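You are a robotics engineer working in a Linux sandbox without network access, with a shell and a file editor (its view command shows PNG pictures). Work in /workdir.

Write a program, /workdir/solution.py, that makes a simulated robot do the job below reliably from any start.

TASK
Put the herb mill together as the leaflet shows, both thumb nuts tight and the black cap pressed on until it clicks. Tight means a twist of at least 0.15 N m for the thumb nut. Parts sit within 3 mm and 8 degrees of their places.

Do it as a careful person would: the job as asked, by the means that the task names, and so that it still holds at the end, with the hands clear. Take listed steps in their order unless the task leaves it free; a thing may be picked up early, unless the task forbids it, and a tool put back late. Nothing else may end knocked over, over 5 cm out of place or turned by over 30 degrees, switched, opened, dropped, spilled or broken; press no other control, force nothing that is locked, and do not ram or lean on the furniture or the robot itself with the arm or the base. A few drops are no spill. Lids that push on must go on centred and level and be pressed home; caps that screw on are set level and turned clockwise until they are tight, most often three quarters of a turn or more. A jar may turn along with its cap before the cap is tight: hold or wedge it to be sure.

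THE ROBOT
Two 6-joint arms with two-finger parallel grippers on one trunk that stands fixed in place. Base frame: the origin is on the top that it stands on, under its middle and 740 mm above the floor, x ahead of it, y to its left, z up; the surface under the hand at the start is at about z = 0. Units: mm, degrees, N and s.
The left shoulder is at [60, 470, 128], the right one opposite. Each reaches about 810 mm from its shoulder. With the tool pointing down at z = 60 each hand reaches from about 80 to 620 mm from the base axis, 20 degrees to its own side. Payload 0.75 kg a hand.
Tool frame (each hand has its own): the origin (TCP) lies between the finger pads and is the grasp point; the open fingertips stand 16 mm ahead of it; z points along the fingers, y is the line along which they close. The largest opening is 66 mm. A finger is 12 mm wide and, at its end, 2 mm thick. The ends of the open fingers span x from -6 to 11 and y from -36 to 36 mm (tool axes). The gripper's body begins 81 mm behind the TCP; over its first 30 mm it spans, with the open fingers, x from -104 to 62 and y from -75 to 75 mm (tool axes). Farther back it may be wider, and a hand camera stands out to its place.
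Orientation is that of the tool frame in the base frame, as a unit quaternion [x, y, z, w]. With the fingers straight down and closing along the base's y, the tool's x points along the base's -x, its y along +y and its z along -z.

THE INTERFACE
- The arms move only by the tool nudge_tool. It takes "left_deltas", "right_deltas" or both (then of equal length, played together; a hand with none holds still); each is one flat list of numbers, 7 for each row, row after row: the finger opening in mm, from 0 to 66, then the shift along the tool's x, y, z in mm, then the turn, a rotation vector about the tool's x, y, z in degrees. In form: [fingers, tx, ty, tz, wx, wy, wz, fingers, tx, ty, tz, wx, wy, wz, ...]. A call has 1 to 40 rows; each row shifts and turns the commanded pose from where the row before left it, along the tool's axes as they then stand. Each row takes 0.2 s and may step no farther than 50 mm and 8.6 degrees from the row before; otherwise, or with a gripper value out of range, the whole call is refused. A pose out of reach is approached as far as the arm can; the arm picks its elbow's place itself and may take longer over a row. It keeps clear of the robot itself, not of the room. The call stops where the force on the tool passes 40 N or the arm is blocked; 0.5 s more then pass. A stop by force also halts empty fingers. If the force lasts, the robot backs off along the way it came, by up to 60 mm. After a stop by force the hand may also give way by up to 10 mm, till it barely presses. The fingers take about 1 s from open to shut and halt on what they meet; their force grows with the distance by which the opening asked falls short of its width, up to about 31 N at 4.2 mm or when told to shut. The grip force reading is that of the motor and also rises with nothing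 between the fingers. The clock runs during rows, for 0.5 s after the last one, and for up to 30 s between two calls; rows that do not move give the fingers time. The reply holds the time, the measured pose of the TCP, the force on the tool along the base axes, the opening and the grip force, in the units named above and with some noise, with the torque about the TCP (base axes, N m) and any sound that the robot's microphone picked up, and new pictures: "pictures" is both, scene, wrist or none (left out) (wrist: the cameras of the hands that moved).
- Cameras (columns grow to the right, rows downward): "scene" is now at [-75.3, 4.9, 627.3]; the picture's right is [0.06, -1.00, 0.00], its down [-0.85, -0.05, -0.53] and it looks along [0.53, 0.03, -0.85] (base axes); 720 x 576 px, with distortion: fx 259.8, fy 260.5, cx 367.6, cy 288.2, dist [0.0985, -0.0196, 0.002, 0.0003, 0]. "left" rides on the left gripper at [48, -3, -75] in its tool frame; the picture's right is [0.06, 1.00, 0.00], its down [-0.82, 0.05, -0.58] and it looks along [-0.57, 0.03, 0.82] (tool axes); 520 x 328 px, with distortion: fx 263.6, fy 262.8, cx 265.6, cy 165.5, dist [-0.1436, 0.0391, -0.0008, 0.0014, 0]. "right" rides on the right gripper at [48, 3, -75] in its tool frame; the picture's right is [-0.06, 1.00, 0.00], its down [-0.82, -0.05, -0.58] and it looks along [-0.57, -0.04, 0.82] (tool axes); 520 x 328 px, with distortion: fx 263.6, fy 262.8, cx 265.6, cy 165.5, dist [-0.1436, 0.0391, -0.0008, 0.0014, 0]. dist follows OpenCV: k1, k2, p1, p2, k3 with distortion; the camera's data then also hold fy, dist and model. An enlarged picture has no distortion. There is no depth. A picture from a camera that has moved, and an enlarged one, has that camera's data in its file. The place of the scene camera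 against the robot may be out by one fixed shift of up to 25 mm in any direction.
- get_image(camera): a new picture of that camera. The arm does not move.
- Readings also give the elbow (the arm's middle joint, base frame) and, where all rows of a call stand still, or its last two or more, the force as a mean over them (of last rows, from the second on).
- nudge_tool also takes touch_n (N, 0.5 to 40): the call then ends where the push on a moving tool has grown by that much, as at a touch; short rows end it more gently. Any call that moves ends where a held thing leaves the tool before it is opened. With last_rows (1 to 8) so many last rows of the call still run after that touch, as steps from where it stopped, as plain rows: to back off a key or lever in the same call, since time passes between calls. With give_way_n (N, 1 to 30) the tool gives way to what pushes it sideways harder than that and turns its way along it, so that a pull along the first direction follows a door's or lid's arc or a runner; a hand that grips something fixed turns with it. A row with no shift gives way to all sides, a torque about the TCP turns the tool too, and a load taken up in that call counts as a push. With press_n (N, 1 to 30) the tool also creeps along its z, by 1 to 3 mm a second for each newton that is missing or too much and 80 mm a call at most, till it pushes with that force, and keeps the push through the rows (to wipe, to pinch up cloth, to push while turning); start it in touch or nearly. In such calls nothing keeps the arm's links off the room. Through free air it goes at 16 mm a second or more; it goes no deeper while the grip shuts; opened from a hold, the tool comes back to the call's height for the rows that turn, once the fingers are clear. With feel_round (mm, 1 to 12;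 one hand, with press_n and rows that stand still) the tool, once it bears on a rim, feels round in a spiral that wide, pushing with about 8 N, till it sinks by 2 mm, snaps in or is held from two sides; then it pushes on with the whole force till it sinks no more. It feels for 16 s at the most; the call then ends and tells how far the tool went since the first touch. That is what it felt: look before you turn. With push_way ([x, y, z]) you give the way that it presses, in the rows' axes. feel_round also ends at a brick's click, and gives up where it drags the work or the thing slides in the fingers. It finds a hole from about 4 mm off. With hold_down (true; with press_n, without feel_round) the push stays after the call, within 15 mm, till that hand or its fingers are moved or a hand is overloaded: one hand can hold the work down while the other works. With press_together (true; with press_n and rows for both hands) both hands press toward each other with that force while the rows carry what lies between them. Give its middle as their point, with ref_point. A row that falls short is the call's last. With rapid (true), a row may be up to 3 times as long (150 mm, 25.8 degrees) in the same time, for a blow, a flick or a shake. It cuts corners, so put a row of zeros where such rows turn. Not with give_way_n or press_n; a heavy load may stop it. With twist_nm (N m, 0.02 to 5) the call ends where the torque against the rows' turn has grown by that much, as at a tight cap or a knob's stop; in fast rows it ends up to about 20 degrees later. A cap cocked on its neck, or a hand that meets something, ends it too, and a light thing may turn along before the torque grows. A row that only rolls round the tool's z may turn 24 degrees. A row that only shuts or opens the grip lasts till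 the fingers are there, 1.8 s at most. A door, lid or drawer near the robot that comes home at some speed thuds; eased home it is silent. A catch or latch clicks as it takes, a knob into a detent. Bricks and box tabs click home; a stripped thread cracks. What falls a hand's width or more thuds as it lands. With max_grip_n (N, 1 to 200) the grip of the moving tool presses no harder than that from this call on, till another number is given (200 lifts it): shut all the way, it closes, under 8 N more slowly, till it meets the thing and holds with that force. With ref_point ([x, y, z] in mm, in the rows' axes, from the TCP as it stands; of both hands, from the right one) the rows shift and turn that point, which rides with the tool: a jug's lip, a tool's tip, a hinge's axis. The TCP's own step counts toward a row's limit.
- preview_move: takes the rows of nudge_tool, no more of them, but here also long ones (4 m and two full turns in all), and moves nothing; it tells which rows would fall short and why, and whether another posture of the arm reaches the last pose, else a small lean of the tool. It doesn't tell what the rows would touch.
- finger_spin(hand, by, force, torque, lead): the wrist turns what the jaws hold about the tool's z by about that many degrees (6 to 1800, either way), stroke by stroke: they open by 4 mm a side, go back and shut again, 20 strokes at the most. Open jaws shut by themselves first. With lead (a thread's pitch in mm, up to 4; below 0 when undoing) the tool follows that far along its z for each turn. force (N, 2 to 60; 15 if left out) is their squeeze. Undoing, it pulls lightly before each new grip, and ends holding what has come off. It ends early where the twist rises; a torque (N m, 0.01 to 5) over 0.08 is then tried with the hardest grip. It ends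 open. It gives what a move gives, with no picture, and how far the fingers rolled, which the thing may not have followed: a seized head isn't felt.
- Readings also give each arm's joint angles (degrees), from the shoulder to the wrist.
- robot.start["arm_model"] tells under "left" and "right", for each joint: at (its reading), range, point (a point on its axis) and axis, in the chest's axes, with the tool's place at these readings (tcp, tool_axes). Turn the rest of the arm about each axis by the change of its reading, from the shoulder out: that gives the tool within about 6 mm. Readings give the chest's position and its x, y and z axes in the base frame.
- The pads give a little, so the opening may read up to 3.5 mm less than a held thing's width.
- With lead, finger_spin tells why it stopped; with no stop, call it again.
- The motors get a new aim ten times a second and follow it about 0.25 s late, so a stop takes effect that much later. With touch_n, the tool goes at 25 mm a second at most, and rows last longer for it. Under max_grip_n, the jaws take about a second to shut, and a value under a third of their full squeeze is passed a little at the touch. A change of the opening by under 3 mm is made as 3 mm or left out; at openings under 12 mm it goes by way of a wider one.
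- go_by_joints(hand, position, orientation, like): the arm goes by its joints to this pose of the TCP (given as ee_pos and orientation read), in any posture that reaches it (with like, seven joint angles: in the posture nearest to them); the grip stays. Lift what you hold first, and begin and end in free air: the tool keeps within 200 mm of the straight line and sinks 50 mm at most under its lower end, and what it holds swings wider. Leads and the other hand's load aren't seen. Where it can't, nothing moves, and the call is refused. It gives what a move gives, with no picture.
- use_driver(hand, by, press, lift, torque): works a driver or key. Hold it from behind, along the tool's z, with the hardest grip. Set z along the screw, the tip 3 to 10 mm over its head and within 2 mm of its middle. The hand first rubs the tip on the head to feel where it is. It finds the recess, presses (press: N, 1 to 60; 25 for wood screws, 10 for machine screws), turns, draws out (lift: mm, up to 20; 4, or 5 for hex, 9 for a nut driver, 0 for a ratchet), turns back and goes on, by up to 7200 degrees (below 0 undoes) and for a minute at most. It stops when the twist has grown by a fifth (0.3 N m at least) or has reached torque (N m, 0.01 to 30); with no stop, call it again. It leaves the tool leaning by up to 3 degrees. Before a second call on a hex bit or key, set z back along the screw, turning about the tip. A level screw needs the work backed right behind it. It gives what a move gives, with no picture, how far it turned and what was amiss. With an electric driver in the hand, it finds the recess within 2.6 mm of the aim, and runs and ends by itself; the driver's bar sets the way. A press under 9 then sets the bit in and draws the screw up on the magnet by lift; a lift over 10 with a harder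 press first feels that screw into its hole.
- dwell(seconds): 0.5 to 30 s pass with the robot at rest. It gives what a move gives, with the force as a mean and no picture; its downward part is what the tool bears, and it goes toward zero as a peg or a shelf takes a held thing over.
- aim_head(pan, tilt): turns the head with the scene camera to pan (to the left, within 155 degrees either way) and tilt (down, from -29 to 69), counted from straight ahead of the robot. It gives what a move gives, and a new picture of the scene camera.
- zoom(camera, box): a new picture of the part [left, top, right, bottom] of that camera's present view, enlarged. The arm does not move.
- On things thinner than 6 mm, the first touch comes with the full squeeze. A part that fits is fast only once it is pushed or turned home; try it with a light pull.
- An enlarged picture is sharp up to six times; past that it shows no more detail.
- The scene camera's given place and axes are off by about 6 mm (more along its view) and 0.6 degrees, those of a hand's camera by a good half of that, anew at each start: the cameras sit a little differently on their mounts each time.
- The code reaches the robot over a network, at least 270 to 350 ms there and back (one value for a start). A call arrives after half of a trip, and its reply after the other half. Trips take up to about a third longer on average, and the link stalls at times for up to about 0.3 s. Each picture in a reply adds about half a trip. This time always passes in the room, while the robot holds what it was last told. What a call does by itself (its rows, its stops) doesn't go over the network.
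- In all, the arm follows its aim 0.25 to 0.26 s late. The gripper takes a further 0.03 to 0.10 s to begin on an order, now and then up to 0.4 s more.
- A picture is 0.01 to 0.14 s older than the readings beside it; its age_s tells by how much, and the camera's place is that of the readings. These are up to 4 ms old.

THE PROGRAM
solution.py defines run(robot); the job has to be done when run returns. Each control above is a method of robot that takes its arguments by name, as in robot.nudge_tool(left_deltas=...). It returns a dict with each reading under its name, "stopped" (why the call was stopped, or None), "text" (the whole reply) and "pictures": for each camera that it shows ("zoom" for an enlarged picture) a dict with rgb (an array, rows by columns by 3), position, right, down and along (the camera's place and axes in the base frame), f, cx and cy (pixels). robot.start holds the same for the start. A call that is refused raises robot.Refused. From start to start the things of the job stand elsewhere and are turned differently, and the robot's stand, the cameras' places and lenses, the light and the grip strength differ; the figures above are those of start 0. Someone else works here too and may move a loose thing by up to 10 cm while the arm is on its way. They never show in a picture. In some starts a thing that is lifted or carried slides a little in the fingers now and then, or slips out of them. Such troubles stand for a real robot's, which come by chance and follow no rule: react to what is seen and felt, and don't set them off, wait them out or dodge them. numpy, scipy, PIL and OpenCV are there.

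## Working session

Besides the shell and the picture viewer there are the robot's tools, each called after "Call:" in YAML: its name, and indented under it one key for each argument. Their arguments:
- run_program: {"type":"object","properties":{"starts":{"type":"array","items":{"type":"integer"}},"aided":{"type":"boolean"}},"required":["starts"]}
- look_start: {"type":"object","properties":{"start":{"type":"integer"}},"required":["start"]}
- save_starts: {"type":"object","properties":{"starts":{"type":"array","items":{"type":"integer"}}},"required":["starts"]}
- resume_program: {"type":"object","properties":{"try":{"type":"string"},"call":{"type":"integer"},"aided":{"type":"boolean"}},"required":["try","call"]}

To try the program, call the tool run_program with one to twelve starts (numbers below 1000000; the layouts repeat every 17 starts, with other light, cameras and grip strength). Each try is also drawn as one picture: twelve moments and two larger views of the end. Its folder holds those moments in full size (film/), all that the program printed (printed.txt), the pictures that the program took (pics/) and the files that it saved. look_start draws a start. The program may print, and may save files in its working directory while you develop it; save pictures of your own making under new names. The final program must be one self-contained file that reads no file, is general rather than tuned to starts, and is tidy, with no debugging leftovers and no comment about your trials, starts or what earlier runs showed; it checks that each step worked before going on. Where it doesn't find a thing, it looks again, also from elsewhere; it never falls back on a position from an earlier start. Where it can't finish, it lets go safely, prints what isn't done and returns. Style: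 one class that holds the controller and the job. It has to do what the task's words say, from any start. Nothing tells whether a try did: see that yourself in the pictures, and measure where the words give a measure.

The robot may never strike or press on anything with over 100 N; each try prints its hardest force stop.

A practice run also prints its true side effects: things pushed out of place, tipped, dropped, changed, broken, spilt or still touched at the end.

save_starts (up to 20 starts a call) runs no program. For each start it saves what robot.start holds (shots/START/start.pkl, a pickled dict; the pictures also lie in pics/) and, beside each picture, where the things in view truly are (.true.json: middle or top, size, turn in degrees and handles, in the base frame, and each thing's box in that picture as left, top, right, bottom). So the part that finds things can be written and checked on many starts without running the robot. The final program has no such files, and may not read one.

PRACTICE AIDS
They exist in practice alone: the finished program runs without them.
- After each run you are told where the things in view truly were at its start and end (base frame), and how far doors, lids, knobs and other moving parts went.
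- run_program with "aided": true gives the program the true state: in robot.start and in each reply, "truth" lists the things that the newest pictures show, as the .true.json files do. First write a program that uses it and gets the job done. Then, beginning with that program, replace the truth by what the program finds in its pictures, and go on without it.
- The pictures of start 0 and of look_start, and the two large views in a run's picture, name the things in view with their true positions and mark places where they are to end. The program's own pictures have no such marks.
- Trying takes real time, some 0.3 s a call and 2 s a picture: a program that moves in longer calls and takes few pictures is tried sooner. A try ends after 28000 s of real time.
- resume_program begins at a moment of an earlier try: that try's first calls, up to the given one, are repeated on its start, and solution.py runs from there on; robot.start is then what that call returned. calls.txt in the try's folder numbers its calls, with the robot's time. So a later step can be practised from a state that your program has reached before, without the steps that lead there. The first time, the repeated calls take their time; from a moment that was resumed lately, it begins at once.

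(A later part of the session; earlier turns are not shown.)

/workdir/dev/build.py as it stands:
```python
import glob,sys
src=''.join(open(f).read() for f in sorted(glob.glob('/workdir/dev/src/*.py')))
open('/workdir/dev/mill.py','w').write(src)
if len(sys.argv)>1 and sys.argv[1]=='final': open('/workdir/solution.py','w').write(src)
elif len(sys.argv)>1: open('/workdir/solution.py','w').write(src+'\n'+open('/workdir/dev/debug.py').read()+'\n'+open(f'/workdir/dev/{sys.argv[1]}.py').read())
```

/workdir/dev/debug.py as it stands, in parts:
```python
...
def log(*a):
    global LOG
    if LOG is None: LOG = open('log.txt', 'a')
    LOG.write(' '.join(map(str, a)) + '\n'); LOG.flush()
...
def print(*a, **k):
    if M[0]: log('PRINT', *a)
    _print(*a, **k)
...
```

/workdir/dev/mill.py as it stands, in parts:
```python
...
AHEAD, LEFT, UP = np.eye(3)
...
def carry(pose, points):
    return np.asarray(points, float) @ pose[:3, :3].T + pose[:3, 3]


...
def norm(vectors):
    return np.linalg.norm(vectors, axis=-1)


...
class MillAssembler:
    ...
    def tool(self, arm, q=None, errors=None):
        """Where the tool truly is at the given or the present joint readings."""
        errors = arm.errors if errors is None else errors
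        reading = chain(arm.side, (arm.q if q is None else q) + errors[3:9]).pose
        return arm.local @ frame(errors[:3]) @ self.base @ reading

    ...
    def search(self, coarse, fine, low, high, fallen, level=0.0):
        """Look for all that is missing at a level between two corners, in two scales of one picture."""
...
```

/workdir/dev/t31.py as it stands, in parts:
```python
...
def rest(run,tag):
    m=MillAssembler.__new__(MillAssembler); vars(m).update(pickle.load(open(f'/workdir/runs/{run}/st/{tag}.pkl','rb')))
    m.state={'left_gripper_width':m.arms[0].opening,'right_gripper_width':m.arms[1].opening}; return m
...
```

```bash
cd /workdir/dev; cat src/80_job.py src/85_rest.py src/90_run.py; cat debug.py x9.py x11.py x12.py
```

```text
    # ------------------------------------------------------ the thumb nuts

    def roll(self, arm, rows, **options):
        """Play rows of finger opening, shift along the fingers and roll about them. Returns why it stopped."""
        for opening, shift, angle in rows:
            arm.opening, arm.aim = opening, arm.aim @ upright(UP * shift, angle)
        return self.nudge(arm, np.ravel([(opening, 0, 0, shift, 0, 0, angle) for opening, shift, angle in rows]),
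                          **options)

    def start_thread(self, arm, seat):
        """Set the held nut on the middle of its stud and give it a first turn."""
        top = raised(seat, SEATS["nut"][1][0]) @ upright([0, 0, 0], STROKE / 2)
        for _ in range(4):
            self.line_up(arm, raised(top, 2))
            self.descend(arm, top[2, 3] - 0.5, 3)
            if norm((self.load(arm) - top)[:2, 3]) < 2:
                self.roll(arm, [(0, 0, STROKE / 4)] * 4)
                self.things[arm.held.name], arm.held = Record(kind="nut", pose=top), None
                return
        raise Trouble(f"the {arm.held.name} could not be set on its stud")

    def straddle(self, arm, name, seat, grasp, stroke=STROKE):
        """Hold the open fingers round the nut, ready for a stroke. Returns its height above the seat."""
        self.set_fingers(arm, grasp.width + 6)
        view, thing = self.orient(arm), self.things[name]
        start = raised(seat, thing.pose[2, 3] - seat[2, 3])
        found = refine(view, "nut", start, view.screens + [(self.assembly(), HOME)], (1, 1, 1.5, 2, 2, 0))
        thing.pose = found.pose
        if found.quality < 0.55 or slant(found.pose) > 6 or norm((found.pose - seat)[:2, 3]) > 1.3:
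            raise Trouble(f"the {name} does not sit level on its stud")
        height = found.pose[2, 3] - seat[2, 3]
        self.settle(arm, raised(seat, height + 0.5) @ upright([0, 0, 0], stroke / 2) @ grasp.pose, UP * 12, 1.5, 1.2)
        self.follow(arm, [arm.q], free=False)
        return height

    def run_down(self, arm, name, seat, grasp):
        """Turn the nut down in short strokes, with a light grip that slips once it is seated."""
        back, forth = ([(opening, 0, 0)] + [(opening, 0, way * STROKE / 2)] * 2 + [(opening, 0, 0)]
                       for opening, way in ((grasp.width + 6, -1), (grasp.width - 2.4, 1)))
        pressing = [(0, 0, 0), (0, 4, 0), (0, 0, STROKE / 2), (0, 0, STROKE / 2), (0, -4, 0)]
        heights = []
        while len(heights) < 4 or heights[-4] - heights[-1] > 0.5:
            heights.append(self.straddle(arm, name, seat, grasp))
            if heights[-1] < 0.5:
                return
            stroke = pressing if heights[-1] > 5.6 else forth
            self.roll(arm, stroke + (back + stroke) * 3)
            if 1.3 < heights[-1] <= 5.6:
                self.roll(arm, (back + stroke) * 5)
        if heights[-1] > 1.5:
            raise Trouble(f"the {name} does not run down its stud")

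    def tighten(self, arm, name, seat, grasp):
        """Turn the nut slowly with the full grip until it has twice withstood the twist."""
        withstood = 0
        for _ in range(18):
            self.straddle(arm, name, seat, grasp, 24)
            stopped = self.roll(arm, [(0, 0, 0)] * 2 + [(0, 0, 3)] * 8, twist_nm=TWIST)
            withstood = withstood + 1 if "torque" in (stopped or "") else 0
            if stopped:
                self.set_fingers(arm, grasp.width + 6)
                self.take_up_aim(arm)
            if withstood == 2:
                return
        raise Trouble(f"the {name} does not get tight")

    def screw_on(self, name):
        """Set a nut on a free stud, unless it has caught the thread of one already, and turn it tight."""
        choices, seats = [grasp for grasp in grasps("nut") if slant(grasp.pose) > 179], self.seats(name)
        pose = self.things[name].pose
        caught = [seat for seat in seats if norm((pose - seat.pose)[:3, 3]) < 5 and slant(pose) < 6]
        if caught:
            plan = self.holds(name, caught, choices)[0]
            arm, seat, grasp = plan.arm, plan.seat.pose, plan.grasp
            self.things[name].pose = frame(pose[:3, 3], seat[:3, :3])
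            self.approach(name, plan)
        else:
            arm, seat = self.carry_over(name, choices)
            grasp = arm.held.grasp
            self.start_thread(arm, seat)
        self.run_down(arm, name, seat, grasp)
        self.tighten(arm, name, seat, grasp)
        self.let_go(arm, grasp.width + 6)
        self.confirm(arm, name, seat)

    # ------------------------------------------------- the cap and the box

    def press_on(self, name):
        """Set the cap on the spindle and press harder and harder until it clicks."""
        arm, seat = self.carry_over(name, grasps("cap"))
        self.snapped = False
        self.enter(arm, seat, SEATS["cap"][1][0], ("feel",))
        for force in (8, 13, 18, 23, 28, 33):
            if not self.snapped:
                self.follow(arm, [arm.q], push=UP * -force, still=3)
        self.follow(arm, [arm.q], free=False)
        self.let_go(arm, arm.held.grasp.opening)
        if not self.snapped:
            raise Trouble("the cap did not click")
        self.confirm(arm, name, seat)

    def shove(self, arm, tool_at, depth, end, step, limit):
        """Move the box deeper in steps, pushing harder, up to the limit, where it does not give.

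        tool_at gives the tool's pose for each depth of the box. Returns the depth that was reached.
        """
        force = 0.0
        while depth < end - 1 and force <= limit:
            goal = min(depth + step, end)
            self.follow(arm, [self.joints(arm, tool_at(goal))], push=AHEAD * force)
            reached = goal + (carry(self.tool(arm), UP * 16) - carry(tool_at(goal), UP * 16))[0]
            force = force + 1.2 if reached < depth + 1.5 else max(0.0, force - 0.1 * max(0, reached - goal))
            depth = reached
        self.follow(arm, [arm.q], free=False)
        return depth

    def feed(self, arm, depth):
        """Rest the rear end of the held box on the mill's foot, and slide it this far into the slot."""
        nosed = frame(axes=turn([0, 0.7, 0]))
        for aside in (0, 3, -3, 0, 6, -6):
            ready = frame(LEFT * aside) @ slot(-7) @ nosed
            self.bring(arm, raised(ready, 5), free=False)
            self.orient(arm)
            self.regard(arm)
            self.settle(arm, raised(ready, 4) @ inverse(arm.held.pose), carry(arm.held.pose, [52.5, 0, 0]), 1.0)
            self.descend(arm, FLOOR - 2, 0.5)
            offset = frame([0, aside, np.clip(self.height(arm, ready) + 0.3, -2, 3)])
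            reached = self.shove(arm, lambda at: offset @ slot(at) @ nosed @ inverse(arm.held.pose), -7, depth, 3.5, 7)
            if reached > 10:
                return
            self.bring(arm, offset @ slot(-9), free=False)
        raise Trouble("the box does not go into its slot")

    def plan_push(self, name, depth):
        """The best hand for pushing the box home from this depth, and the tool's pose for each depth."""
        def course(first, last):
            swing = difference(last, first)[3:]
            return lambda at: slot(at) @ touching_knob(
                turn(swing * np.clip((at - depth) / max(BOX_DEPTH - depth, 10), 0, 1)) @ first[:3, :3])

        room, best = self.surroundings([name]), Record(cost=np.inf)
        tools = [touching_knob(pointing(yaw, lean) @ turn(UP * roll)) for yaw, lean, roll in
                 product(range(-105, 106, 15), range(20, 71, 10), range(0, 360, 90))]
        for arm in self.arms:
            starts, ends = (sorted([(self.awkwardness(arm, [slot(at) @ tool], 0, room) - 2 * tool[0, 2]
                                     + self.misgiving(name, arm, tool), k) for k, tool in enumerate(tools)])[:25]
                            for at in (depth - 6, BOX_DEPTH + 2))
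            for (near, a), (far, b) in product(starts, ends):
                cost = near + far + norm(difference(tools[b], tools[a])[3:]) / 15
                if cost < best.cost:
                    tool_at = course(tools[a], tools[b])
                    if self.awkwardness(arm, list(map(tool_at, np.linspace(depth, BOX_DEPTH, 9))), 0, room) < np.inf:
                        best = Record(arm=arm, tool_at=tool_at, cost=cost)
        if best.cost == np.inf:
            raise Stuck("no hand can push the box home")
        return best.arm, best.tool_at

    def push_home(self, name):
        """Push the box in by its knob with the shut fingers, until it goes no farther."""
        box = self.things[name]
        depth = box.pose[0, 3] - slot(0)[0, 3]
        arm, tool_at = self.plan_push(name, depth)
        limit = min(1.3 * sum(tried.name == name for tried in self.tried) ** 2, 7)
        self.tried.append(Record(name=name, side=arm.side, way=tool_at(depth)[:3, 2]))
        self.park(self.other(arm))
        self.set_fingers(arm, 0)
        self.travel(arm, tool_at(depth - 6) @ frame(UP * -45), 10)
        view = self.orient(arm, carry(box.pose, CLOUDS["box"]))
        others = view.screens + [(self.assembly(), HOME)]
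        seen = refine(view, "box", polish(view, "box", box.pose, 8, 3, others).pose, others, (3, 3, 3, 1, 1, 2))
        miss = frame(carry(seen.pose if seen.quality > 0.55 else box.pose, KNOB) - carry(slot(depth), KNOB))
        self.slide(arm, miss @ tool_at(depth - 6), 4)
        self.settle(arm, miss @ tool_at(depth - 6), UP * 16, 1.5)
        depth = self.shove(arm, lambda at: miss @ tool_at(at), depth - 6, BOX_DEPTH + 8, 7, limit)
        box.pose = slot(min(depth, BOX_DEPTH))
        self.slide(arm, miss @ tool_at(depth - 14), 4, free=False)
        self.let_go(arm, 8)
        self.set_fingers(arm, 66)
        self.park(arm)
        self.search_slot(name)

    def slide_in(self, name):
        """Feed the box into its slot as far as the hand has room, and push it home."""
        if not in_slot(self.things[name].pose, 8):
            seats = [seat_at(slot(depth), slot(-12), raised(slot(-12), 30), cost=150 / depth) for depth in (16, 24, 36, 48)]
            plan = self.fetch(name, seats, grasps("box"))
            arm = plan.arm
            self.travel(arm, plan.seat.passes[1] @ inverse(arm.held.pose), 8)
            self.orient(arm)
            self.bring(arm, raised(slot(-12), 8), free=False)
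            self.feed(arm, plan.seat.pose[0, 3] - slot(0)[0, 3])
            self.let_go(arm, plan.grasp.opening)
        if not in_slot(self.things[name].pose, BOX_DEPTH - 1.5):
            self.push_home(name)
        if name not in self.things or not in_slot(self.things[name].pose, BOX_DEPTH - 1.5):
            raise Trouble("the box is not home")
        self.fitted.append(name)

    # ------------------------------------------------------ the whole job

    def put_back(self, arm):
        """Put the held part on a free spot of the table, or else where it was taken from."""
        held = arm.held
        self.lift(arm)
        grasp = Record(pose=inverse(held.pose), opening=held.grasp.opening, cost=0)
        stops = [seat_at(upright(spot, yaw) @ stance @ twin, cost=rank / 10 + slant(stance) / 10)
                 for stance in resting(held.kind, held.origin) for rank, spot in enumerate(self.free_spots(held.name)[:60])
                 for yaw in range(0, 360 if period(held.kind, stance) else 1, 30) for twin in twins(held.kind)]
        poses = [hold.seat.pose for hold in self.holds(held.name, stops, [grasp]) if hold.arm is arm]
        self.put_down(arm, poses[0] if poses else held.origin)

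    def withdraw(self, arm):
        """Draw the empty hand back from what it is near, and raise it over all that may lie on the table."""
        room = self.surroundings()
        if self.clearance(arm, arm.q, room) < 15:
            self.let_go(arm, min(self.width(arm) + 6, 66) if arm.opening < self.width(arm) - 1.5 else arm.opening)
        start, path = self.tool(arm), []
        least = min(self.clearance(arm, arm.q, room), 8) - 1
        for rise in range(10, round(150 - start[2, 3]), 10):
            path.append(self.joints(arm, raised(start, rise)))
            if self.clearance(arm, path[-1], room) < least:
                path.pop()
                break
        if path:
            self.follow(arm, path, free=False)

    def clear_hands(self):
        """Put down whatever is held, and park both arms."""
        for arm in self.arms:
            if arm.held and self.width(arm) < arm.held.grasp.width / 2:
                arm.held = None
            for _ in range(3):
                if arm.held:
                    with suppress(Trouble):
                        self.put_back(arm)
            if arm.held:
                self.let_go(arm, arm.held.grasp.opening)
            if np.abs(arm.q - PARKED).max() > 4:
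                self.withdraw(arm)
                self.park(arm)

    def take_stock(self, name):
        """Find all loose parts anew, and see whether the one in work has come to sit in its place."""
        self.clear_hands()
        if name == "box" and (name not in self.things or in_slot(self.things[name].pose, -10)):
            self.search_slot(name)
        known = dict(self.things)
        self.survey(fallen=True)
        for part in self.loose():
            if part in ORDER and self.things[part] is not known.get(part):
                self.examine(part)
        if name not in self.things and name != "box":
            for arm in self.arms:
                self.park(arm)
            self.search_mill(name)
        self.find_all(fallen=True)
        if name in self.things and KIND[name] not in ("nut", "box") and (name != "cap" or self.snapped):
            pose = self.things[name].pose
            seat = min((seat.pose for seat in self.seats(name)), key=lambda seat: norm(difference(pose, seat)))
            if norm((pose - seat)[:3, 3]) < 5:
                with suppress(Trouble):
                    self.confirm(None, name, seat)

    def persist(self, task, step):
        """Carry out a step, starting it afresh where something goes wrong."""
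        hopeless = 0
        for attempt in range(ATTEMPTS):
            try:
                return step(attempt > 0)
            except (Trouble, self.robot.Refused, ValueError, LookupError) as trouble:
                print(f"Attempt {attempt + 1} to {task} failed: {trouble}.")
                hopeless += isinstance(trouble, Stuck)
                if hopeless == 3:
                    break
        raise Trouble(f"it was not possible to {task}")

    def prepare(self, again):
        """Find the mill and the parts, and get to know the arms."""
        if "mill" not in self.things:
            self.find_mill()
        elif again:
            self.clear_hands()
        self.survey()
        for arm in self.arms:
            if len(arm.sightings) < 4:
                self.calibrate(arm)
                self.park(arm)
        self.find_all()

    def fit_part(self, name, again):
        if again or name not in self.things:
            self.take_stock(name)
        if name not in self.things:
            raise Stuck(f"the {name} is nowhere to be seen")
        if name not in self.fitted:
            {"nut": self.screw_on, "cap": self.press_on, "box": self.slide_in}.get(KIND[name], self.set_on)(name)

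    def assemble(self):
        self.persist("find the mill and its parts", self.prepare)
        for name in ORDER:
            self.persist(f"fit the {name}", partial(self.fit_part, name))

    def work(self):
        try:
            self.assemble()
        except Trouble as trouble:
            print(f"Giving up: {trouble}.")
        with suppress(Trouble):
            self.clear_hands()
        undone = [name for name in ORDER if name not in self.fitted]
        print(f"Not done: {', '.join(undone)}." if undone else "The herb mill is put together.")


def run(robot):
    MillAssembler(robot).work()
# ---- development only
import pickle, time, traceback, json, os
from PIL import Image
np.set_printoptions(precision=2, suppress=True, linewidth=200)
LOG = None
def log(*a):
    global LOG
    if LOG is None: LOG = open('log.txt', 'a')
    LOG.write(' '.join(map(str, a)) + '\n'); LOG.flush()
def draw(view, items, scale=1):
    im = cv2.resize(view.rgb, None, fx=scale, fy=scale, interpolation=cv2.INTER_CUBIC)
    for k, (cam, s, T, others) in enumerate(items):
        i = outline(view, cam, s, T, others)
        for u, v in (project(view, carry(inverse(cam) @ T, s.points[i])) + .5) * scale - .5:
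            im[int(round(v)), int(round(u))] = [(255, 0, 255), (0, 255, 255), (255, 255, 0)][k % 3]
    return im
class Debug(MillAssembler):
    n = 0; lastview = None; snapped = False
    def call(self, control, **k):
        r = super().call(control, **k); self.n += 1
        if 'truth' in r: self.state['truth'] = r['truth']
        odd = [l for l in r['text'].split('\n') if not l.startswith(('clock', 'left_', 'right_', 'chest', 'head pan', 'left joints', 'right joints')) and not (l.startswith('stops so far'))]
        if control not in ('zoom', 'get_image', 'aim_head') and odd: log('  #%d' % self.n, control, ' | '.join(odd)[:400])
        return r
    def look(self, *a, **k):
        v = super().look(*a, **k); v.n = self.n; return v
    def show(self, tag, view, items):
        Image.fromarray(draw(view, items)).save(f'o{view.n:04d}_{tag}.jpg', quality=88)
    def keep(self, name, **k):
        pickle.dump(k, open(name + '.pkl', 'wb'))
def slim(v):
    return {k: x for k, x in vars(v).items() if k not in ('tone', 'maps', 'screens', 'depth')}
def fat(d):
    v = Record(**d); v.tone = np.log(cv2.GaussianBlur(v.rgb.astype(np.float32), (0, 0), 0.9) + 25); v.maps = {}; v.screens = []; v.depth = None; return v
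KINDS = {'mill box': 'box', 'burr spindle': 'spindle', 'burr ring': 'ring', 'mill hopper': 'hopper', 'hopper lid': 'lid', 'setting collar': 'collar',
         'crank handle': 'crank', 'thumb nut': 'nut', 'spindle cap': 'cap', 'spindle rest': 'rest', 'leaflet': 'leaflet'}
def mill_xy(base):
    p = inverse(base)[:2, 3]
    return np.array(min([(350, 30), (350, 80), (300, 30), (300, 80), (200, 80), (200, 30), (250, 30), (250, 80)], key=lambda c: norm(p - c)), float)
def true_things(truth, base):
    out = {}; c = mill_xy(base)
    for t in (truth['things'] if isinstance(truth, dict) else truth):
        kind = KINDS.get(t['name'])
        if not kind: continue
        yaw = t['yaw'] + {'box': 90, 'leaflet': 90}.get(kind, 0)
        pose = upright([t['centre'][0] - c[0], t['centre'][1] - c[1], t['foot_top_z'][0]], yaw)
        if kind == 'crank': pose = pose @ frame([-29.5, 0, 0])
        name = {'nut': 'first nut', 'rest': 'spindle rest'}.get(kind, kind); name = name if name not in out else {'nut': 'second nut'}.get(kind, kind + '2')
        out[name] = Record(kind=kind, pose=pose, tilt=t.get('tilt'))
    return out
def brief(T): return '%s t%.1f y%.1f' % (np.array2string(T[:3, 3], precision=1), slant(T), heading(T[:3, 0]))
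import sys
_refine, _resect, M = refine, resect, [None]
def _tag():
    f = sys._getframe(2)
    return (f.f_back or f if f.f_code.co_name[0] == '<' else f).f_code.co_name
def refine(view, kind, pose, others, *a, **k):
    f = _refine(view, kind, pose, others, *a, **k); tag = _tag(); m = M[0]
    if m and hasattr(view, 'n') and tag not in ('search', 'recognise', 'find_leaflet') and tag[0] != '<':
        m.show(tag, view, [(view.pose, SHAPES[kind], f.pose, others)])
        T = true_things(m.state.get('truth') or [], m.base); T = [t for t in T.values() if t.kind == kind]
        t = min(T, key=lambda t: norm(t.pose[:3, 3] - f.pose[:3, 3])) if T else None
        log(' #%d' % m.n, tag, kind, 'q %.2f/%.2f' % (f.quality, f.share), brief(f.pose), '| true %s t%s y%.0f' % (t.pose[:3, 3].round(), t.tilt, heading(t.pose[:3, 0])) if t else '')
    return f
def resect(view, camera, shape, reach, others=(), *a, **k):
    f = _resect(view, camera, shape, reach, others, *a, **k); tag = _tag(); m = M[0]
    if m and tag == 'orient':
        m.show(tag, view, [(f.pose, shape, HOME, others)]); log(' #%d' % m.n, tag, 'q %.2f' % f.quality, difference(f.pose, view.pose))
    return f
def _truth(self, *names):
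    T = true_things(self.state.get('truth') or [], self.base)
    log('   truth', {k: '%s yaw %.0f tilt %s' % (t.pose[:3, 3], heading(t.pose[:3, 0]), t.tilt) for k, t in T.items() if k in names})
def _state(self, arm, tag=''):
    s = self.state; p = arm.side + '_'; f = lambda a: np.array2string(np.asarray(a, float), precision=1)
    log(' #%d' % self.n, tag, 't%.0f' % s['clock'], brief(self.load(arm)) if arm.held else 'tool ' + f(self.tool(arm)[:3, 3]), 'F', f(s[p + 'contact_force']), 'Mz %.2f' % s[p + 'ft_torque'][2], 'w', self.width(arm), 'lag', f(joints_for(arm.side, arm.aim) - arm.q))
    self.save(str(self.n), True)
def _save(self, tag, quiet=False):
    d = {k: v for k, v in vars(self).items() if k not in ('robot', 'state', 'lenses', 'nudge', 'assemble')}; d['lenses'] = {k: Record(f=v.f, c=v.c, size=v.size, dist=v.dist, pose=v.pose) for k, v in self.lenses.items()}
    os.makedirs('st', exist_ok=True); pickle.dump(d, open('st/%s.pkl' % tag, 'wb'))
    if not quiet: log('=== checkpoint', tag, 'call', self.n, 'clock', self.state['clock'], 'cpu %.0f' % time.process_time())
def restore(cls, robot, *paths):
    import glob
    def far(p):
        d = pickle.load(open(p, 'rb'))
        return sum(norm(chain(a.side, a.q).pose[:3, 3] - robot.start[a.side + '_ee_pos']) for a in d['arms'])
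    path = min((f for p in paths for f in glob.glob('/workdir/runs/' + p + '.pkl')), key=far)[14:-4]; log('restored', path)
    m = cls.__new__(cls); vars(m).update(pickle.load(open('/workdir/runs/' + path + '.pkl', 'rb'))); m.robot = robot; m.state = robot.start; M[0] = m; return m
Debug.truth, Debug.tell, Debug.save = _truth, _state, _save
def _traced(name):
    def f(self, arm, *a, **k):
        r = getattr(MillAssembler, name)(self, arm, *a, **k)
        if hasattr(self, 'lenses'): self.tell(arm, name)
        return r
    setattr(Debug, name, f)
for _n in ('bring', 'settle', 'bear', 'let_go', 'descend'): _traced(_n)
def _grasp(self, name, plan):
    log('PLAN', name, plan.arm.side, 'cost %.1f' % plan.cost, 'lean %.0f' % (180 - slant(plan.grasp.pose)), 'to', plan.seat.pose[:3, 3].round(), 'w', plan.grasp.width, [self.joints(plan.arm, T @ plan.grasp.pose).round() for T in (self.things[name].pose, plan.seat.pose)])
    MillAssembler.grasp(self, name, plan)
Debug.grasp = _grasp
def _init(self, robot): MillAssembler.__init__(self, robot); M[0] = self
Debug.__init__ = _init
def prepare(robot):
    m = Debug(robot); m.find_mill(); m.survey(); log('missing', m.missing(), {k: round(float(t.quality), 2) for k, t in m.things.items() if k != 'mill'})
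    for arm in m.arms: m.calibrate(arm); log(arm.side, arm.errors); m.park(arm)
    m.find_all(); log('missing', m.missing()); m.ready = True; m.save('ready'); return m
_print = print
def print(*a, **k):
    if M[0]: log('PRINT', *a)
    _print(*a, **k)
def _fit_part(self, name, again):
    if name == 'spindle' and not again: log('missing', self.missing(), [a.errors for a in self.arms]); self.ready = True; self.save('ready')
    try: MillAssembler.fit_part(self, name, again)
    except (ValueError, LookupError): log(traceback.format_exc()); raise
    self.save(name.replace(' ', '_'))
def _search(self, coarse, fine, *a):
    before = set(self.things); MillAssembler.search(self, coarse, fine, *a); T = true_things(self.state.get('truth') or [], self.base)
    if 'ready' in vars(self):
        for k in set(self.things) - before:
            f = self.things[k]; t = min([t for t in T.values() if t.kind == f.kind], key=lambda t: norm(t.pose[:3, 3] - f.pose[:3, 3]), default=None)
            log(' #%d FOUND' % self.n, k, 'by hand' if fine.screens else 'by head', 'q %.2f/%.2f' % (f.quality, f.share), brief(f.pose), '| true %s t%s y%.0f' % (t.pose[:3, 3].round(), t.tilt, heading(t.pose[:3, 0])) if t else '')
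            fine.n = self.n; self.show('found_' + f.kind, fine, [(fine.pose, SHAPES[f.kind], f.pose, fine.screens)])
Debug.search = _search
def _take_stock(self, name):
    self.save('trouble%d' % self.n); MillAssembler.take_stock(self, name)
    log('STOCK', {k: brief(self.things[k].pose) for k in self.loose()}, 'missing', self.missing()); self.save('stock%d' % self.n)
Debug.fit_part, Debug.take_stock = _fit_part, _take_stock
def go(m, names=None):
    try:
        if names is not None: m.assemble = lambda: [m.persist('fit the ' + n, partial(m.fit_part, n)) for n in names if n not in m.fitted]
        m.work(); m.look(None); log('END', [(t['name'], t['centre'], t['yaw'], t.get('tilt')) for t in (lambda t: t['things'] if isinstance(t, dict) else t)(m.state.get('truth') or [])])
    except Exception: log(traceback.format_exc()); print('EXC')
def _follow(self, arm, path, push=None, **k):
    MillAssembler.follow(self, arm, path, push, **k)
    if push is not None and push[0]: log(' #%d' % self.n, 'push %.1f' % push[0], 'tip', carry(self.tool(arm), UP * 16).round(1), 'F', self.state[arm.side + '_contact_force'], 'q', arm.q.round())
Debug.follow = _follow
def run(robot): go(Debug(robot))
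def run(robot):
    m=prepare(robot); go(m,['box'])
def run(robot):
    m=restore(Debug,robot,'046_start19/st/trouble609'); a=m.arms[0]
    def show(tag):
        m.tell(a,tag); m.look(a,carry(m.tool(a),finger_solid(20).points),15); m.truth('box')
    def mv(d,tag):
        try: m.slide(a,shifted(m.tool(a),np.array(d,float)),3,free=False)
        except Trouble as t: log(t)
        show(tag)
    home=m.tool(a)
    mv([-25,0,0,0,0,0],'back')
    for d in ([0,0,-14],[0,25,0],[0,-25,0]):
        try: m.slide(a,home,3,free=False)
        except Trouble as t: log(t)
        mv(d+[0,0,0],str(d)); m.follow(a,[a.q],free=False); mv([-15,0,0,0,0,0],'back')
    for ax in ([0,0,25],[0,0,-25],[0,-20,0],[20,0,0],[-20,0,0]):
        try:
            m.slide(a,home,3,free=False); P=frame(carry(m.tool(a),UP*14)); m.slide(a,P@frame(axes=turn(ax))@inverse(P)@m.tool(a),3,free=False)
        except Trouble as t: log(t)
        show(str(ax)); mv([-15,0,0,0,0,0],'back')
```

```bash
cd /workdir/dev; cat t31.py h.py; cat t26.py; ls /workdir/runs | tr '\n' ' '; for s in 17 19 20 22 23 26 27 28 29 30; do echo == $s; grep -h "push [0-9]" /workdir/runs/046_start$s/log.txt | tail -4; done
```

```text
from h import *
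def rest(run,tag):
    m=MillAssembler.__new__(MillAssembler); vars(m).update(pickle.load(open(f'/workdir/runs/{run}/st/{tag}.pkl','rb')))
    m.state={'left_gripper_width':m.arms[0].opening,'right_gripper_width':m.arms[1].opening}; return m
if __name__=='__main__':
    m=rest('043_start11','572')
    print(brief(m.things['box'].pose))
    d=m.things['box'].pose[0,3]+102
    arm,tool_at=m.plan_push(d)
    for at in np.linspace(d,88,6):
        T=tool_at(at); print(arm.side,round(at),'tip',carry(T,UP*16),'z',T[:3,2],'y',T[:3,1],m.joints(arm,T).round())
    for run,tag in (('043_start1',None),('043_start13',None),('043_start5',None)):
        os.system(f"grep 'PLAN.*nut\|PRINT\|inspect nut\|STOCK' ../runs/{run}/log.txt | cut -c1-200 | head -24; echo")
# offline helper: from h import *
import sys; sys.path.insert(0,'/workdir/dev')
exec(open('/workdir/dev/mill.py').read()); exec(open('/workdir/dev/debug.py').read())
from mont import mont
def load(p): return pickle.load(open('/workdir/runs/'+p if p.endswith('.pkl') else '/workdir/runs/'+p+'/data.pkl','rb'))
import glob
class Fake:
    Refused=Exception
def offline(layout):
    """a controller with true things, no robot"""
    D=load(glob.glob('/workdir/runs/01[89]_start%d'%layout)[0].split('/')[-1]); r=Fake(); r.start=pickle.load(open('/workdir/shots/%d/start.pkl'%layout,'rb'))
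    m=MillAssembler(r); m.base=frame(np.r_[-mill_xy(D['base']),0]); m.things=dict(mill=Record(kind='mill',pose=HOME),**true_things(D['truth0'],D['base']))
    m.things.setdefault('spindle rest',Record(kind='rest',pose=frame([70,-160,0]))); m.things.setdefault('leaflet',Record(kind='leaflet',pose=frame([287,0,0])))
    for a in m.arms: a.q=PARKED.copy()
    return m
from h import *
import time,sys
for L in map(int,sys.argv[1:]):
  m=offline(L); s='L%d:'%L; t=time.time()
  for n in ORDER:
    k=KIND[n]
    if n not in m.things: s+=' %s?'%n; m.things[n]=Record(kind=k,pose=m.seats(n)[0].pose); m.fitted.append(n); continue
    if k=='box': seats=[seat_at(slot(depth), slot(-12), raised(slot(-12), 30), cost=150 / depth) for depth in (16, 24, 36, 48)]
    else: seats=m.seats(n)
    ch=[g for g in grasps(k) if k!='nut' or slant(g.pose)>179]
    E=m.holds(n,seats,ch); p=m.best_hold(n,E,m.things[n].pose,m.surroundings([n])); s+=' '+n[:3]+':'
    if not p and E:
      try: r=m.plan_relay(n,E); s+='R%.0f,'%r.cost; p=m.best_hold(n,E,r.seat.pose,m.surroundings([n]))
      except Trouble: s+='NORELAY'
    s+='%s%.0f/%.0f'%(p.arm.side[0],p.cost,180-slant(p.grasp.pose)) if p else 'NONE(%d)'%len(E)
    if k=='box':
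      d=p.seat.pose[0,3]+102 if p else 24
      if p: s+=' w%.0f d%.0f'%(p.grasp.width,d)
      try: a,w=m.plan_push(n,d); s+=' push '+a.side[0]
      except Trouble: s+=' NOPUSH'
    m.things[n].pose=p.seat.pose if p else seats[0].pose; m.fitted.append(n)
  print(s,'%.0fs'%(time.time()-t),flush=True)
001_start0 003_start0 004_start0 004_start2 005_start0 006_start0 007_start0 008_start0 008_start1 008_start3 009_start0 010_start0 010_start13 010_start8 011_start0 011_start8 012_start0 013_start0 014_start0 015_start0 016_start0 017_start8 018_start0 018_start1 018_start2 018_start3 018_start4 018_start5 018_start6 018_start7 018_start8 019_start10 019_start11 019_start12 019_start13 019_start14 019_start15 019_start16 019_start9 020_start0 020_start12 021_start0 021_start3 022_start0 022_start3 023_start3 024_start12 024_start2 024_start3 024_start6 025_start3 026_start3 027_start3 028_start3 029_start3 030_start3 031_start3 032_start3 033_start3 034_start3 035_start3 036_start3 037_start3 038_start3 039_start3 040_start3 041_start0 041_start1 041_start10 041_start2 041_start4 041_start5 041_start6 041_start9 042_start0 042_start1 042_start10 042_start2 042_start4 042_start5 042_start6 042_start9 043_start0 043_start1 043_start11 043_start12 043_start13 043_start14 043_start16 043_start5 044_start0 044_start16 045_start0 045_start1 045_start11 045_start13 045_start14 045_start16 045_start5 045_start6 046_start17 046_start18 046_start19 046_start20 046_start21 046_start22 046_start23 046_start26 046_start27 046_start28 046_start29 046_start30 047_start24 048_start25 049_start19 050_start19 == 17
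 #558 push 2.4 tip [-70.4   2.   26. ] F [-8.9, -5.0, 1.1] q [ 68.  26.  95.  -8.  29. 105.]
 #559 push 3.6 tip [-70.3   2.   26.1] F [-11.4, -5.0, 0.9] q [ 68.  26.  95.  -8.  29. 105.]
 #560 push 4.8 tip [-70.3   2.1  26.1] F [-14.7, -6.6, 2.4] q [ 68.  26.  95.  -8.  29. 106.]
 #561 push 6.0 tip [-70.3   2.4  26.1] F [-15.5, -7.3, 3.0] q [ 68.  26.  95.  -7.  29. 104.]
== 19
 #604 push 2.4 tip [-72.6  -1.2  23.5] F [-7.9, 1.5, -3.4] q [ 72.  22. 103. -35.  38. -25.]
 #605 push 3.6 tip [-72.1  -0.8  23.4] F [-9.2, -0.1, -1.3] q [ 72.  22. 103. -34.  38. -24.]
 #606 push 4.8 tip [-72.1  -1.2  23.5] F [-11.2, 1.0, -2.6] q [ 72.  22. 103. -34.  38. -25.]
 #607 push 6.0 tip [-71.6  -1.3  23.8] F [-11.7, -0.9, -2.8] q [ 72.  22. 103. -34.  38. -25.]
== 20
 #491 push 2.4 tip [-75.4   1.2  19.2] F [-7.7, 3.7, -0.1] q [  72.   27.   93.  -23.   52. -115.]
 #492 push 3.6 tip [-75.4   1.2  19.3] F [-9.2, 0.0, -1.2] q [  72.   27.   93.  -23.   52. -115.]
 #493 push 4.8 tip [-75.3   1.2  19.5] F [-10.8, 1.5, -2.3] q [  72.   27.   93.  -23.   52. -115.]
 #494 push 6.0 tip [-75.3   0.9  19.4] F [-12.9, -0.2, -0.2] q [  72.   27.   93.  -23.   52. -115.]
== 22
 #539 push 3.0 tip [-75.6  -1.8  22.7] F [-12.9, 10.0, 6.5] q [  71.   12.  115.  -13.   37. -141.]
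 #540 push 4.2 tip [-75.4  -1.6  22.7] F [-16.2, 10.7, 5.6] q [  71.   12.  115.  -13.   37. -141.]
 #541 push 5.4 tip [-75.3  -1.6  22.7] F [-17.7, 8.6, 7.2] q [  71.   12.  115.  -13.   37. -141.]
 #542 push 6.6 tip [-75.2  -1.6  22.6] F [-19.4, 11.9, 6.8] q [  71.   12.  115.  -13.   36. -141.]
== 23
 #567 push 2.4 tip [-73.7  -1.5  23.6] F [-9.5, 2.8, 1.5] q [  71.   12.  115.  -13.   35. -142.]
 #568 push 3.6 tip [-73.5  -1.9  23.6] F [-13.0, 4.9, 1.2] q [  71.   12.  115.  -12.   35. -142.]
 #569 push 4.8 tip [-73.4  -2.   23.8] F [-10.8, -3.2, -1.1] q [  71.   12.  115.  -12.   35. -142.]
 #570 push 6.0 tip [-73.3  -2.   23.8] F [-14.4, 1.0, -0.8] q [  71.   12.  115.  -12.   35. -142.]
== 26
 #543 push 2.5 tip [-66.8   4.4  19.9] F [-11.3, 9.7, 2.5] q [ 69.  21. 105. -31.  38. -27.]
 #544 push 3.7 tip [-66.7   4.2  19.9] F [-12.5, 7.6, 4.4] q [ 69.  21. 105. -31.  38. -27.]
 #545 push 4.9 tip [-66.6   4.1  19.8] F [-14.5, 8.5, 5.4] q [ 69.  21. 105. -32.  39. -27.]
 #546 push 6.1 tip [-66.6   4.   19.8] F [-15.9, 7.1, 6.2] q [ 69.  21. 105. -31.  38. -28.]
== 27
 #635 push 2.4 tip [-72.4  -2.2  23.5] F [-10.0, 4.2, 1.4] q [ 69.  15. 115. -35.  34. -25.]
 #636 push 3.6 tip [-72.   -1.3  22.8] F [-11.8, 3.3, -0.7] q [ 69.  15. 115. -35.  33. -25.]
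 #637 push 4.8 tip [-71.8  -1.4  22.9] F [-13.0, 2.9, 0.3] q [ 69.  15. 115. -35.  33. -25.]
 #638 push 6.0 tip [-71.6  -1.5  22.7] F [-15.6, 1.8, -0.1] q [ 68.  15. 115. -34.  33. -25.]
== 28
 #579 push 2.4 tip [-77.3   0.2  24.1] F [-6.9, -1.1, -1.8] q [ 75.  23. 100. -15.  27. -58.]
 #580 push 3.6 tip [-77.1   0.6  24.6] F [-10.1, -3.2, -2.1] q [ 75.  23. 100. -15.  27. -57.]
 #581 push 4.8 tip [-77.1   0.6  24.5] F [-10.7, 1.1, -0.3] q [ 75.  23. 100. -15.  27. -58.]
 #582 push 6.0 tip [-77.1   0.4  24.3] F [-12.6, 0.7, -0.9] q [ 75.  23. 100. -15.  27. -58.]
== 29
 #550 push 2.4 tip [-71.8   0.1  22.3] F [-11.9, -9.5, 1.4] q [ 67.  26.  96.  -6.  29. 104.]
 #551 push 3.6 tip [-71.6   0.2  22.3] F [-12.1, -9.2, 3.4] q [ 67.  26.  96.  -6.  29. 104.]
 #552 push 4.8 tip [-71.3   0.3  22.5] F [-15.2, -9.7, 5.8] q [ 67.  26.  96.  -5.  29. 103.]
 #553 push 6.0 tip [-71.1   0.3  22.6] F [-17.9, -10.5, 5.4] q [ 67.  26.  96.  -5.  29. 103.]
== 30
 #770 push 2.9 tip [-71.2  -0.5  20.5] F [-10.1, 3.0, -1.9] q [ 69.  15. 115. -36.  32. -23.]
 #771 push 4.1 tip [-70.8  -0.1  20.6] F [-12.0, 1.7, -3.2] q [ 69.  15. 115. -36.  32. -23.]
 #772 push 5.3 tip [-70.4   1.1  20.3] F [-14.1, 3.8, -3.4] q [ 69.  15. 115. -36.  32. -23.]
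 #773 push 6.5 tip [-70.3   1.1  20.3] F [-16.9, 2.7, -2.4] q [ 69.  15. 115. -36.  32. -23.]
```

```bash
cd /workdir/dev; python3 build.py x9; cat > t34.py <<'E'
from t31 import *
import re
for s in (17,19,20,22,23,26,27,28,29,30):
    L=[l for l in open(f'/workdir/runs/046_start{s}/log.txt') if ' push ' in l and 'tip' in l]
    m=rest(f'046_start{s}','cap')
    l=L[-1]; q=np.array(re.search(r'q \[(.*)\]',l).group(1).split(),float); tip=np.array(re.search(r'tip \[(.*?)\]',l).group(1).split(),float)
    a=min(m.arms,key=lambda a:norm(carry(m.tool(a,q),UP*16)-tip)); T=m.tool(a,q)
    print(s,a.side,'push dir in tool axes',T[0,:3],'tool z',T[:3,2],'tip',tip)
E
python3 t34.py; ls /workdir/runs/049_start19/pics | head -30; cat mm.py
```

```text
17 right push dir in tool axes [-0.88  0.42  0.22] tool z [ 0.22  0.45 -0.87] tip [-70.3   2.4  26.1]
19 left push dir in tool axes [0.51 0.75 0.42] tool z [ 0.42 -0.25 -0.87] tip [-71.6  -1.3  23.8]
20 left push dir in tool axes [ 0.91 -0.27  0.32] tool z [ 0.32 -0.07 -0.95] tip [-75.3   0.9  19.4]
22 left push dir in tool axes [ 0.66 -0.71  0.23] tool z [ 0.23 -0.25 -0.94] tip [-75.2  -1.6  22.6]
23 left push dir in tool axes [ 0.66 -0.71  0.23] tool z [ 0.23 -0.25 -0.94] tip [-73.3  -2.   23.8]
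26 left push dir in tool axes [0.5  0.75 0.42] tool z [ 0.42 -0.24 -0.87] tip [-66.6   4.   19.8]
27 left push dir in tool axes [0.49 0.77 0.42] tool z [ 0.42 -0.24 -0.88] tip [-71.6  -1.5  22.7]
28 right push dir in tool axes [ 0.87 -0.42  0.24] tool z [ 0.24  0.45 -0.86] tip [-77.1   0.4  24.3]
29 right push dir in tool axes [-0.87  0.43  0.24] tool z [ 0.24  0.42 -0.87] tip [-71.1   0.3  22.6]
30 left push dir in tool axes [0.5  0.76 0.42] tool z [ 0.42 -0.24 -0.87] tip [-70.3   1.1  20.3]
669_left.json
669_left.png
670_zoom.json
670_zoom.png
671_zoom.json
671_zoom.png
673_zoom.json
673_zoom.png
677_zoom.json
677_zoom.png
681_zoom.json
681_zoom.png
704_scene.json
704_scene.png
import sys,glob,numpy as np
from PIL import Image
from mont import mont
F=[]
for a in sys.argv[3:]:
    run,pat=a.split(':')
    for n in pat.split(','): F+=sorted(glob.glob('/workdir/runs/%s/o%04d_*.jpg'%(run,int(n))))[-1:] if n.isdigit() else sorted(glob.glob('/workdir/runs/%s/%s'%(run,n)))
mont([np.array(Image.open(f).convert('RGB')) for f in F],'/workdir/m.png',int(sys.argv[1]),int(sys.argv[2]),[f.split('/')[-1] for f in F])/workdir/dev/t31.py:13: SyntaxWarning: invalid escape sequence '\|'
  os.system(f"grep 'PLAN.*nut\|PRINT\|inspect nut\|STOCK' ../runs/{run}/log.txt | cut -c1-200 | head -24; echo")
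```

```bash
cd /workdir/dev; python3 mm.py 3 560 049_start19:pics/*zoom.png 050_start19:pics/*zoom.png; ls /workdir/runs/050_start19/pics; grep -n "#60[0-9]\|#61[0-9]" /workdir/runs/046_start19/log.txt | cut -c1-260
```

```text
671_zoom.json
671_zoom.png
674_zoom.json
674_zoom.png
677_zoom.json
677_zoom.png
680_zoom.json
680_zoom.png
683_zoom.json
683_zoom.png
686_zoom.json
686_zoom.png
689_zoom.json
689_zoom.png
692_zoom.json
692_zoom.png
694_zoom.json
694_zoom.png
697_zoom.json
697_zoom.png
699_zoom.json
699_zoom.png
702_zoom.json
702_zoom.png
704_zoom.json
704_zoom.png
707_zoom.json
707_zoom.png
709_zoom.json
709_zoom.png
712_zoom.json
712_zoom.png
714_zoom.json
714_zoom.png
354: #603 push 1.2 tip [-72.9  -1.1  23.3] F [-5.3, 2.8, -2.9] q [ 72.  22. 103. -35.  38. -24.]
355: #604 push 2.4 tip [-72.6  -1.2  23.5] F [-7.9, 1.5, -3.4] q [ 72.  22. 103. -35.  38. -25.]
356: #605 push 3.6 tip [-72.1  -0.8  23.4] F [-9.2, -0.1, -1.3] q [ 72.  22. 103. -34.  38. -24.]
357: #606 push 4.8 tip [-72.1  -1.2  23.5] F [-11.2, 1.0, -2.6] q [ 72.  22. 103. -34.  38. -25.]
358: #607 push 6.0 tip [-71.6  -1.3  23.8] F [-11.7, -0.9, -2.8] q [ 72.  22. 103. -34.  38. -25.]
359:  #609 nudge_tool stopped in row 8 (left hand): the force on the tool passed its limit at 40 N (the readings are from after the stop); the commanded pose is now the measured one
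362:  #611 nudge_tool stopped in row 7 (left hand): the force on the tool passed its limit at 40 N (the readings are from after the stop); the commanded pose is now the measured one
365:  #613 nudge_tool stopped in row 7 (left hand): the force on the tool passed its limit at 40 N (the readings are from after the stop); the commanded pose is now the measured one
368:  #615 nudge_tool stopped in row 7 (left hand): the force on the tool passed its limit at 40 N (the readings are from after the stop); the commanded pose is now the measured one
371:  #617 nudge_tool stopped in row 7 (left hand): the force on the tool passed its limit at 40 N (the readings are from after the stop); the commanded pose is now the measured one
374:  #619 nudge_tool stopped in row 7 (left hand): the force on the tool passed its limit at 40 N (the readings are from after the stop); the commanded pose is now the measured one
```

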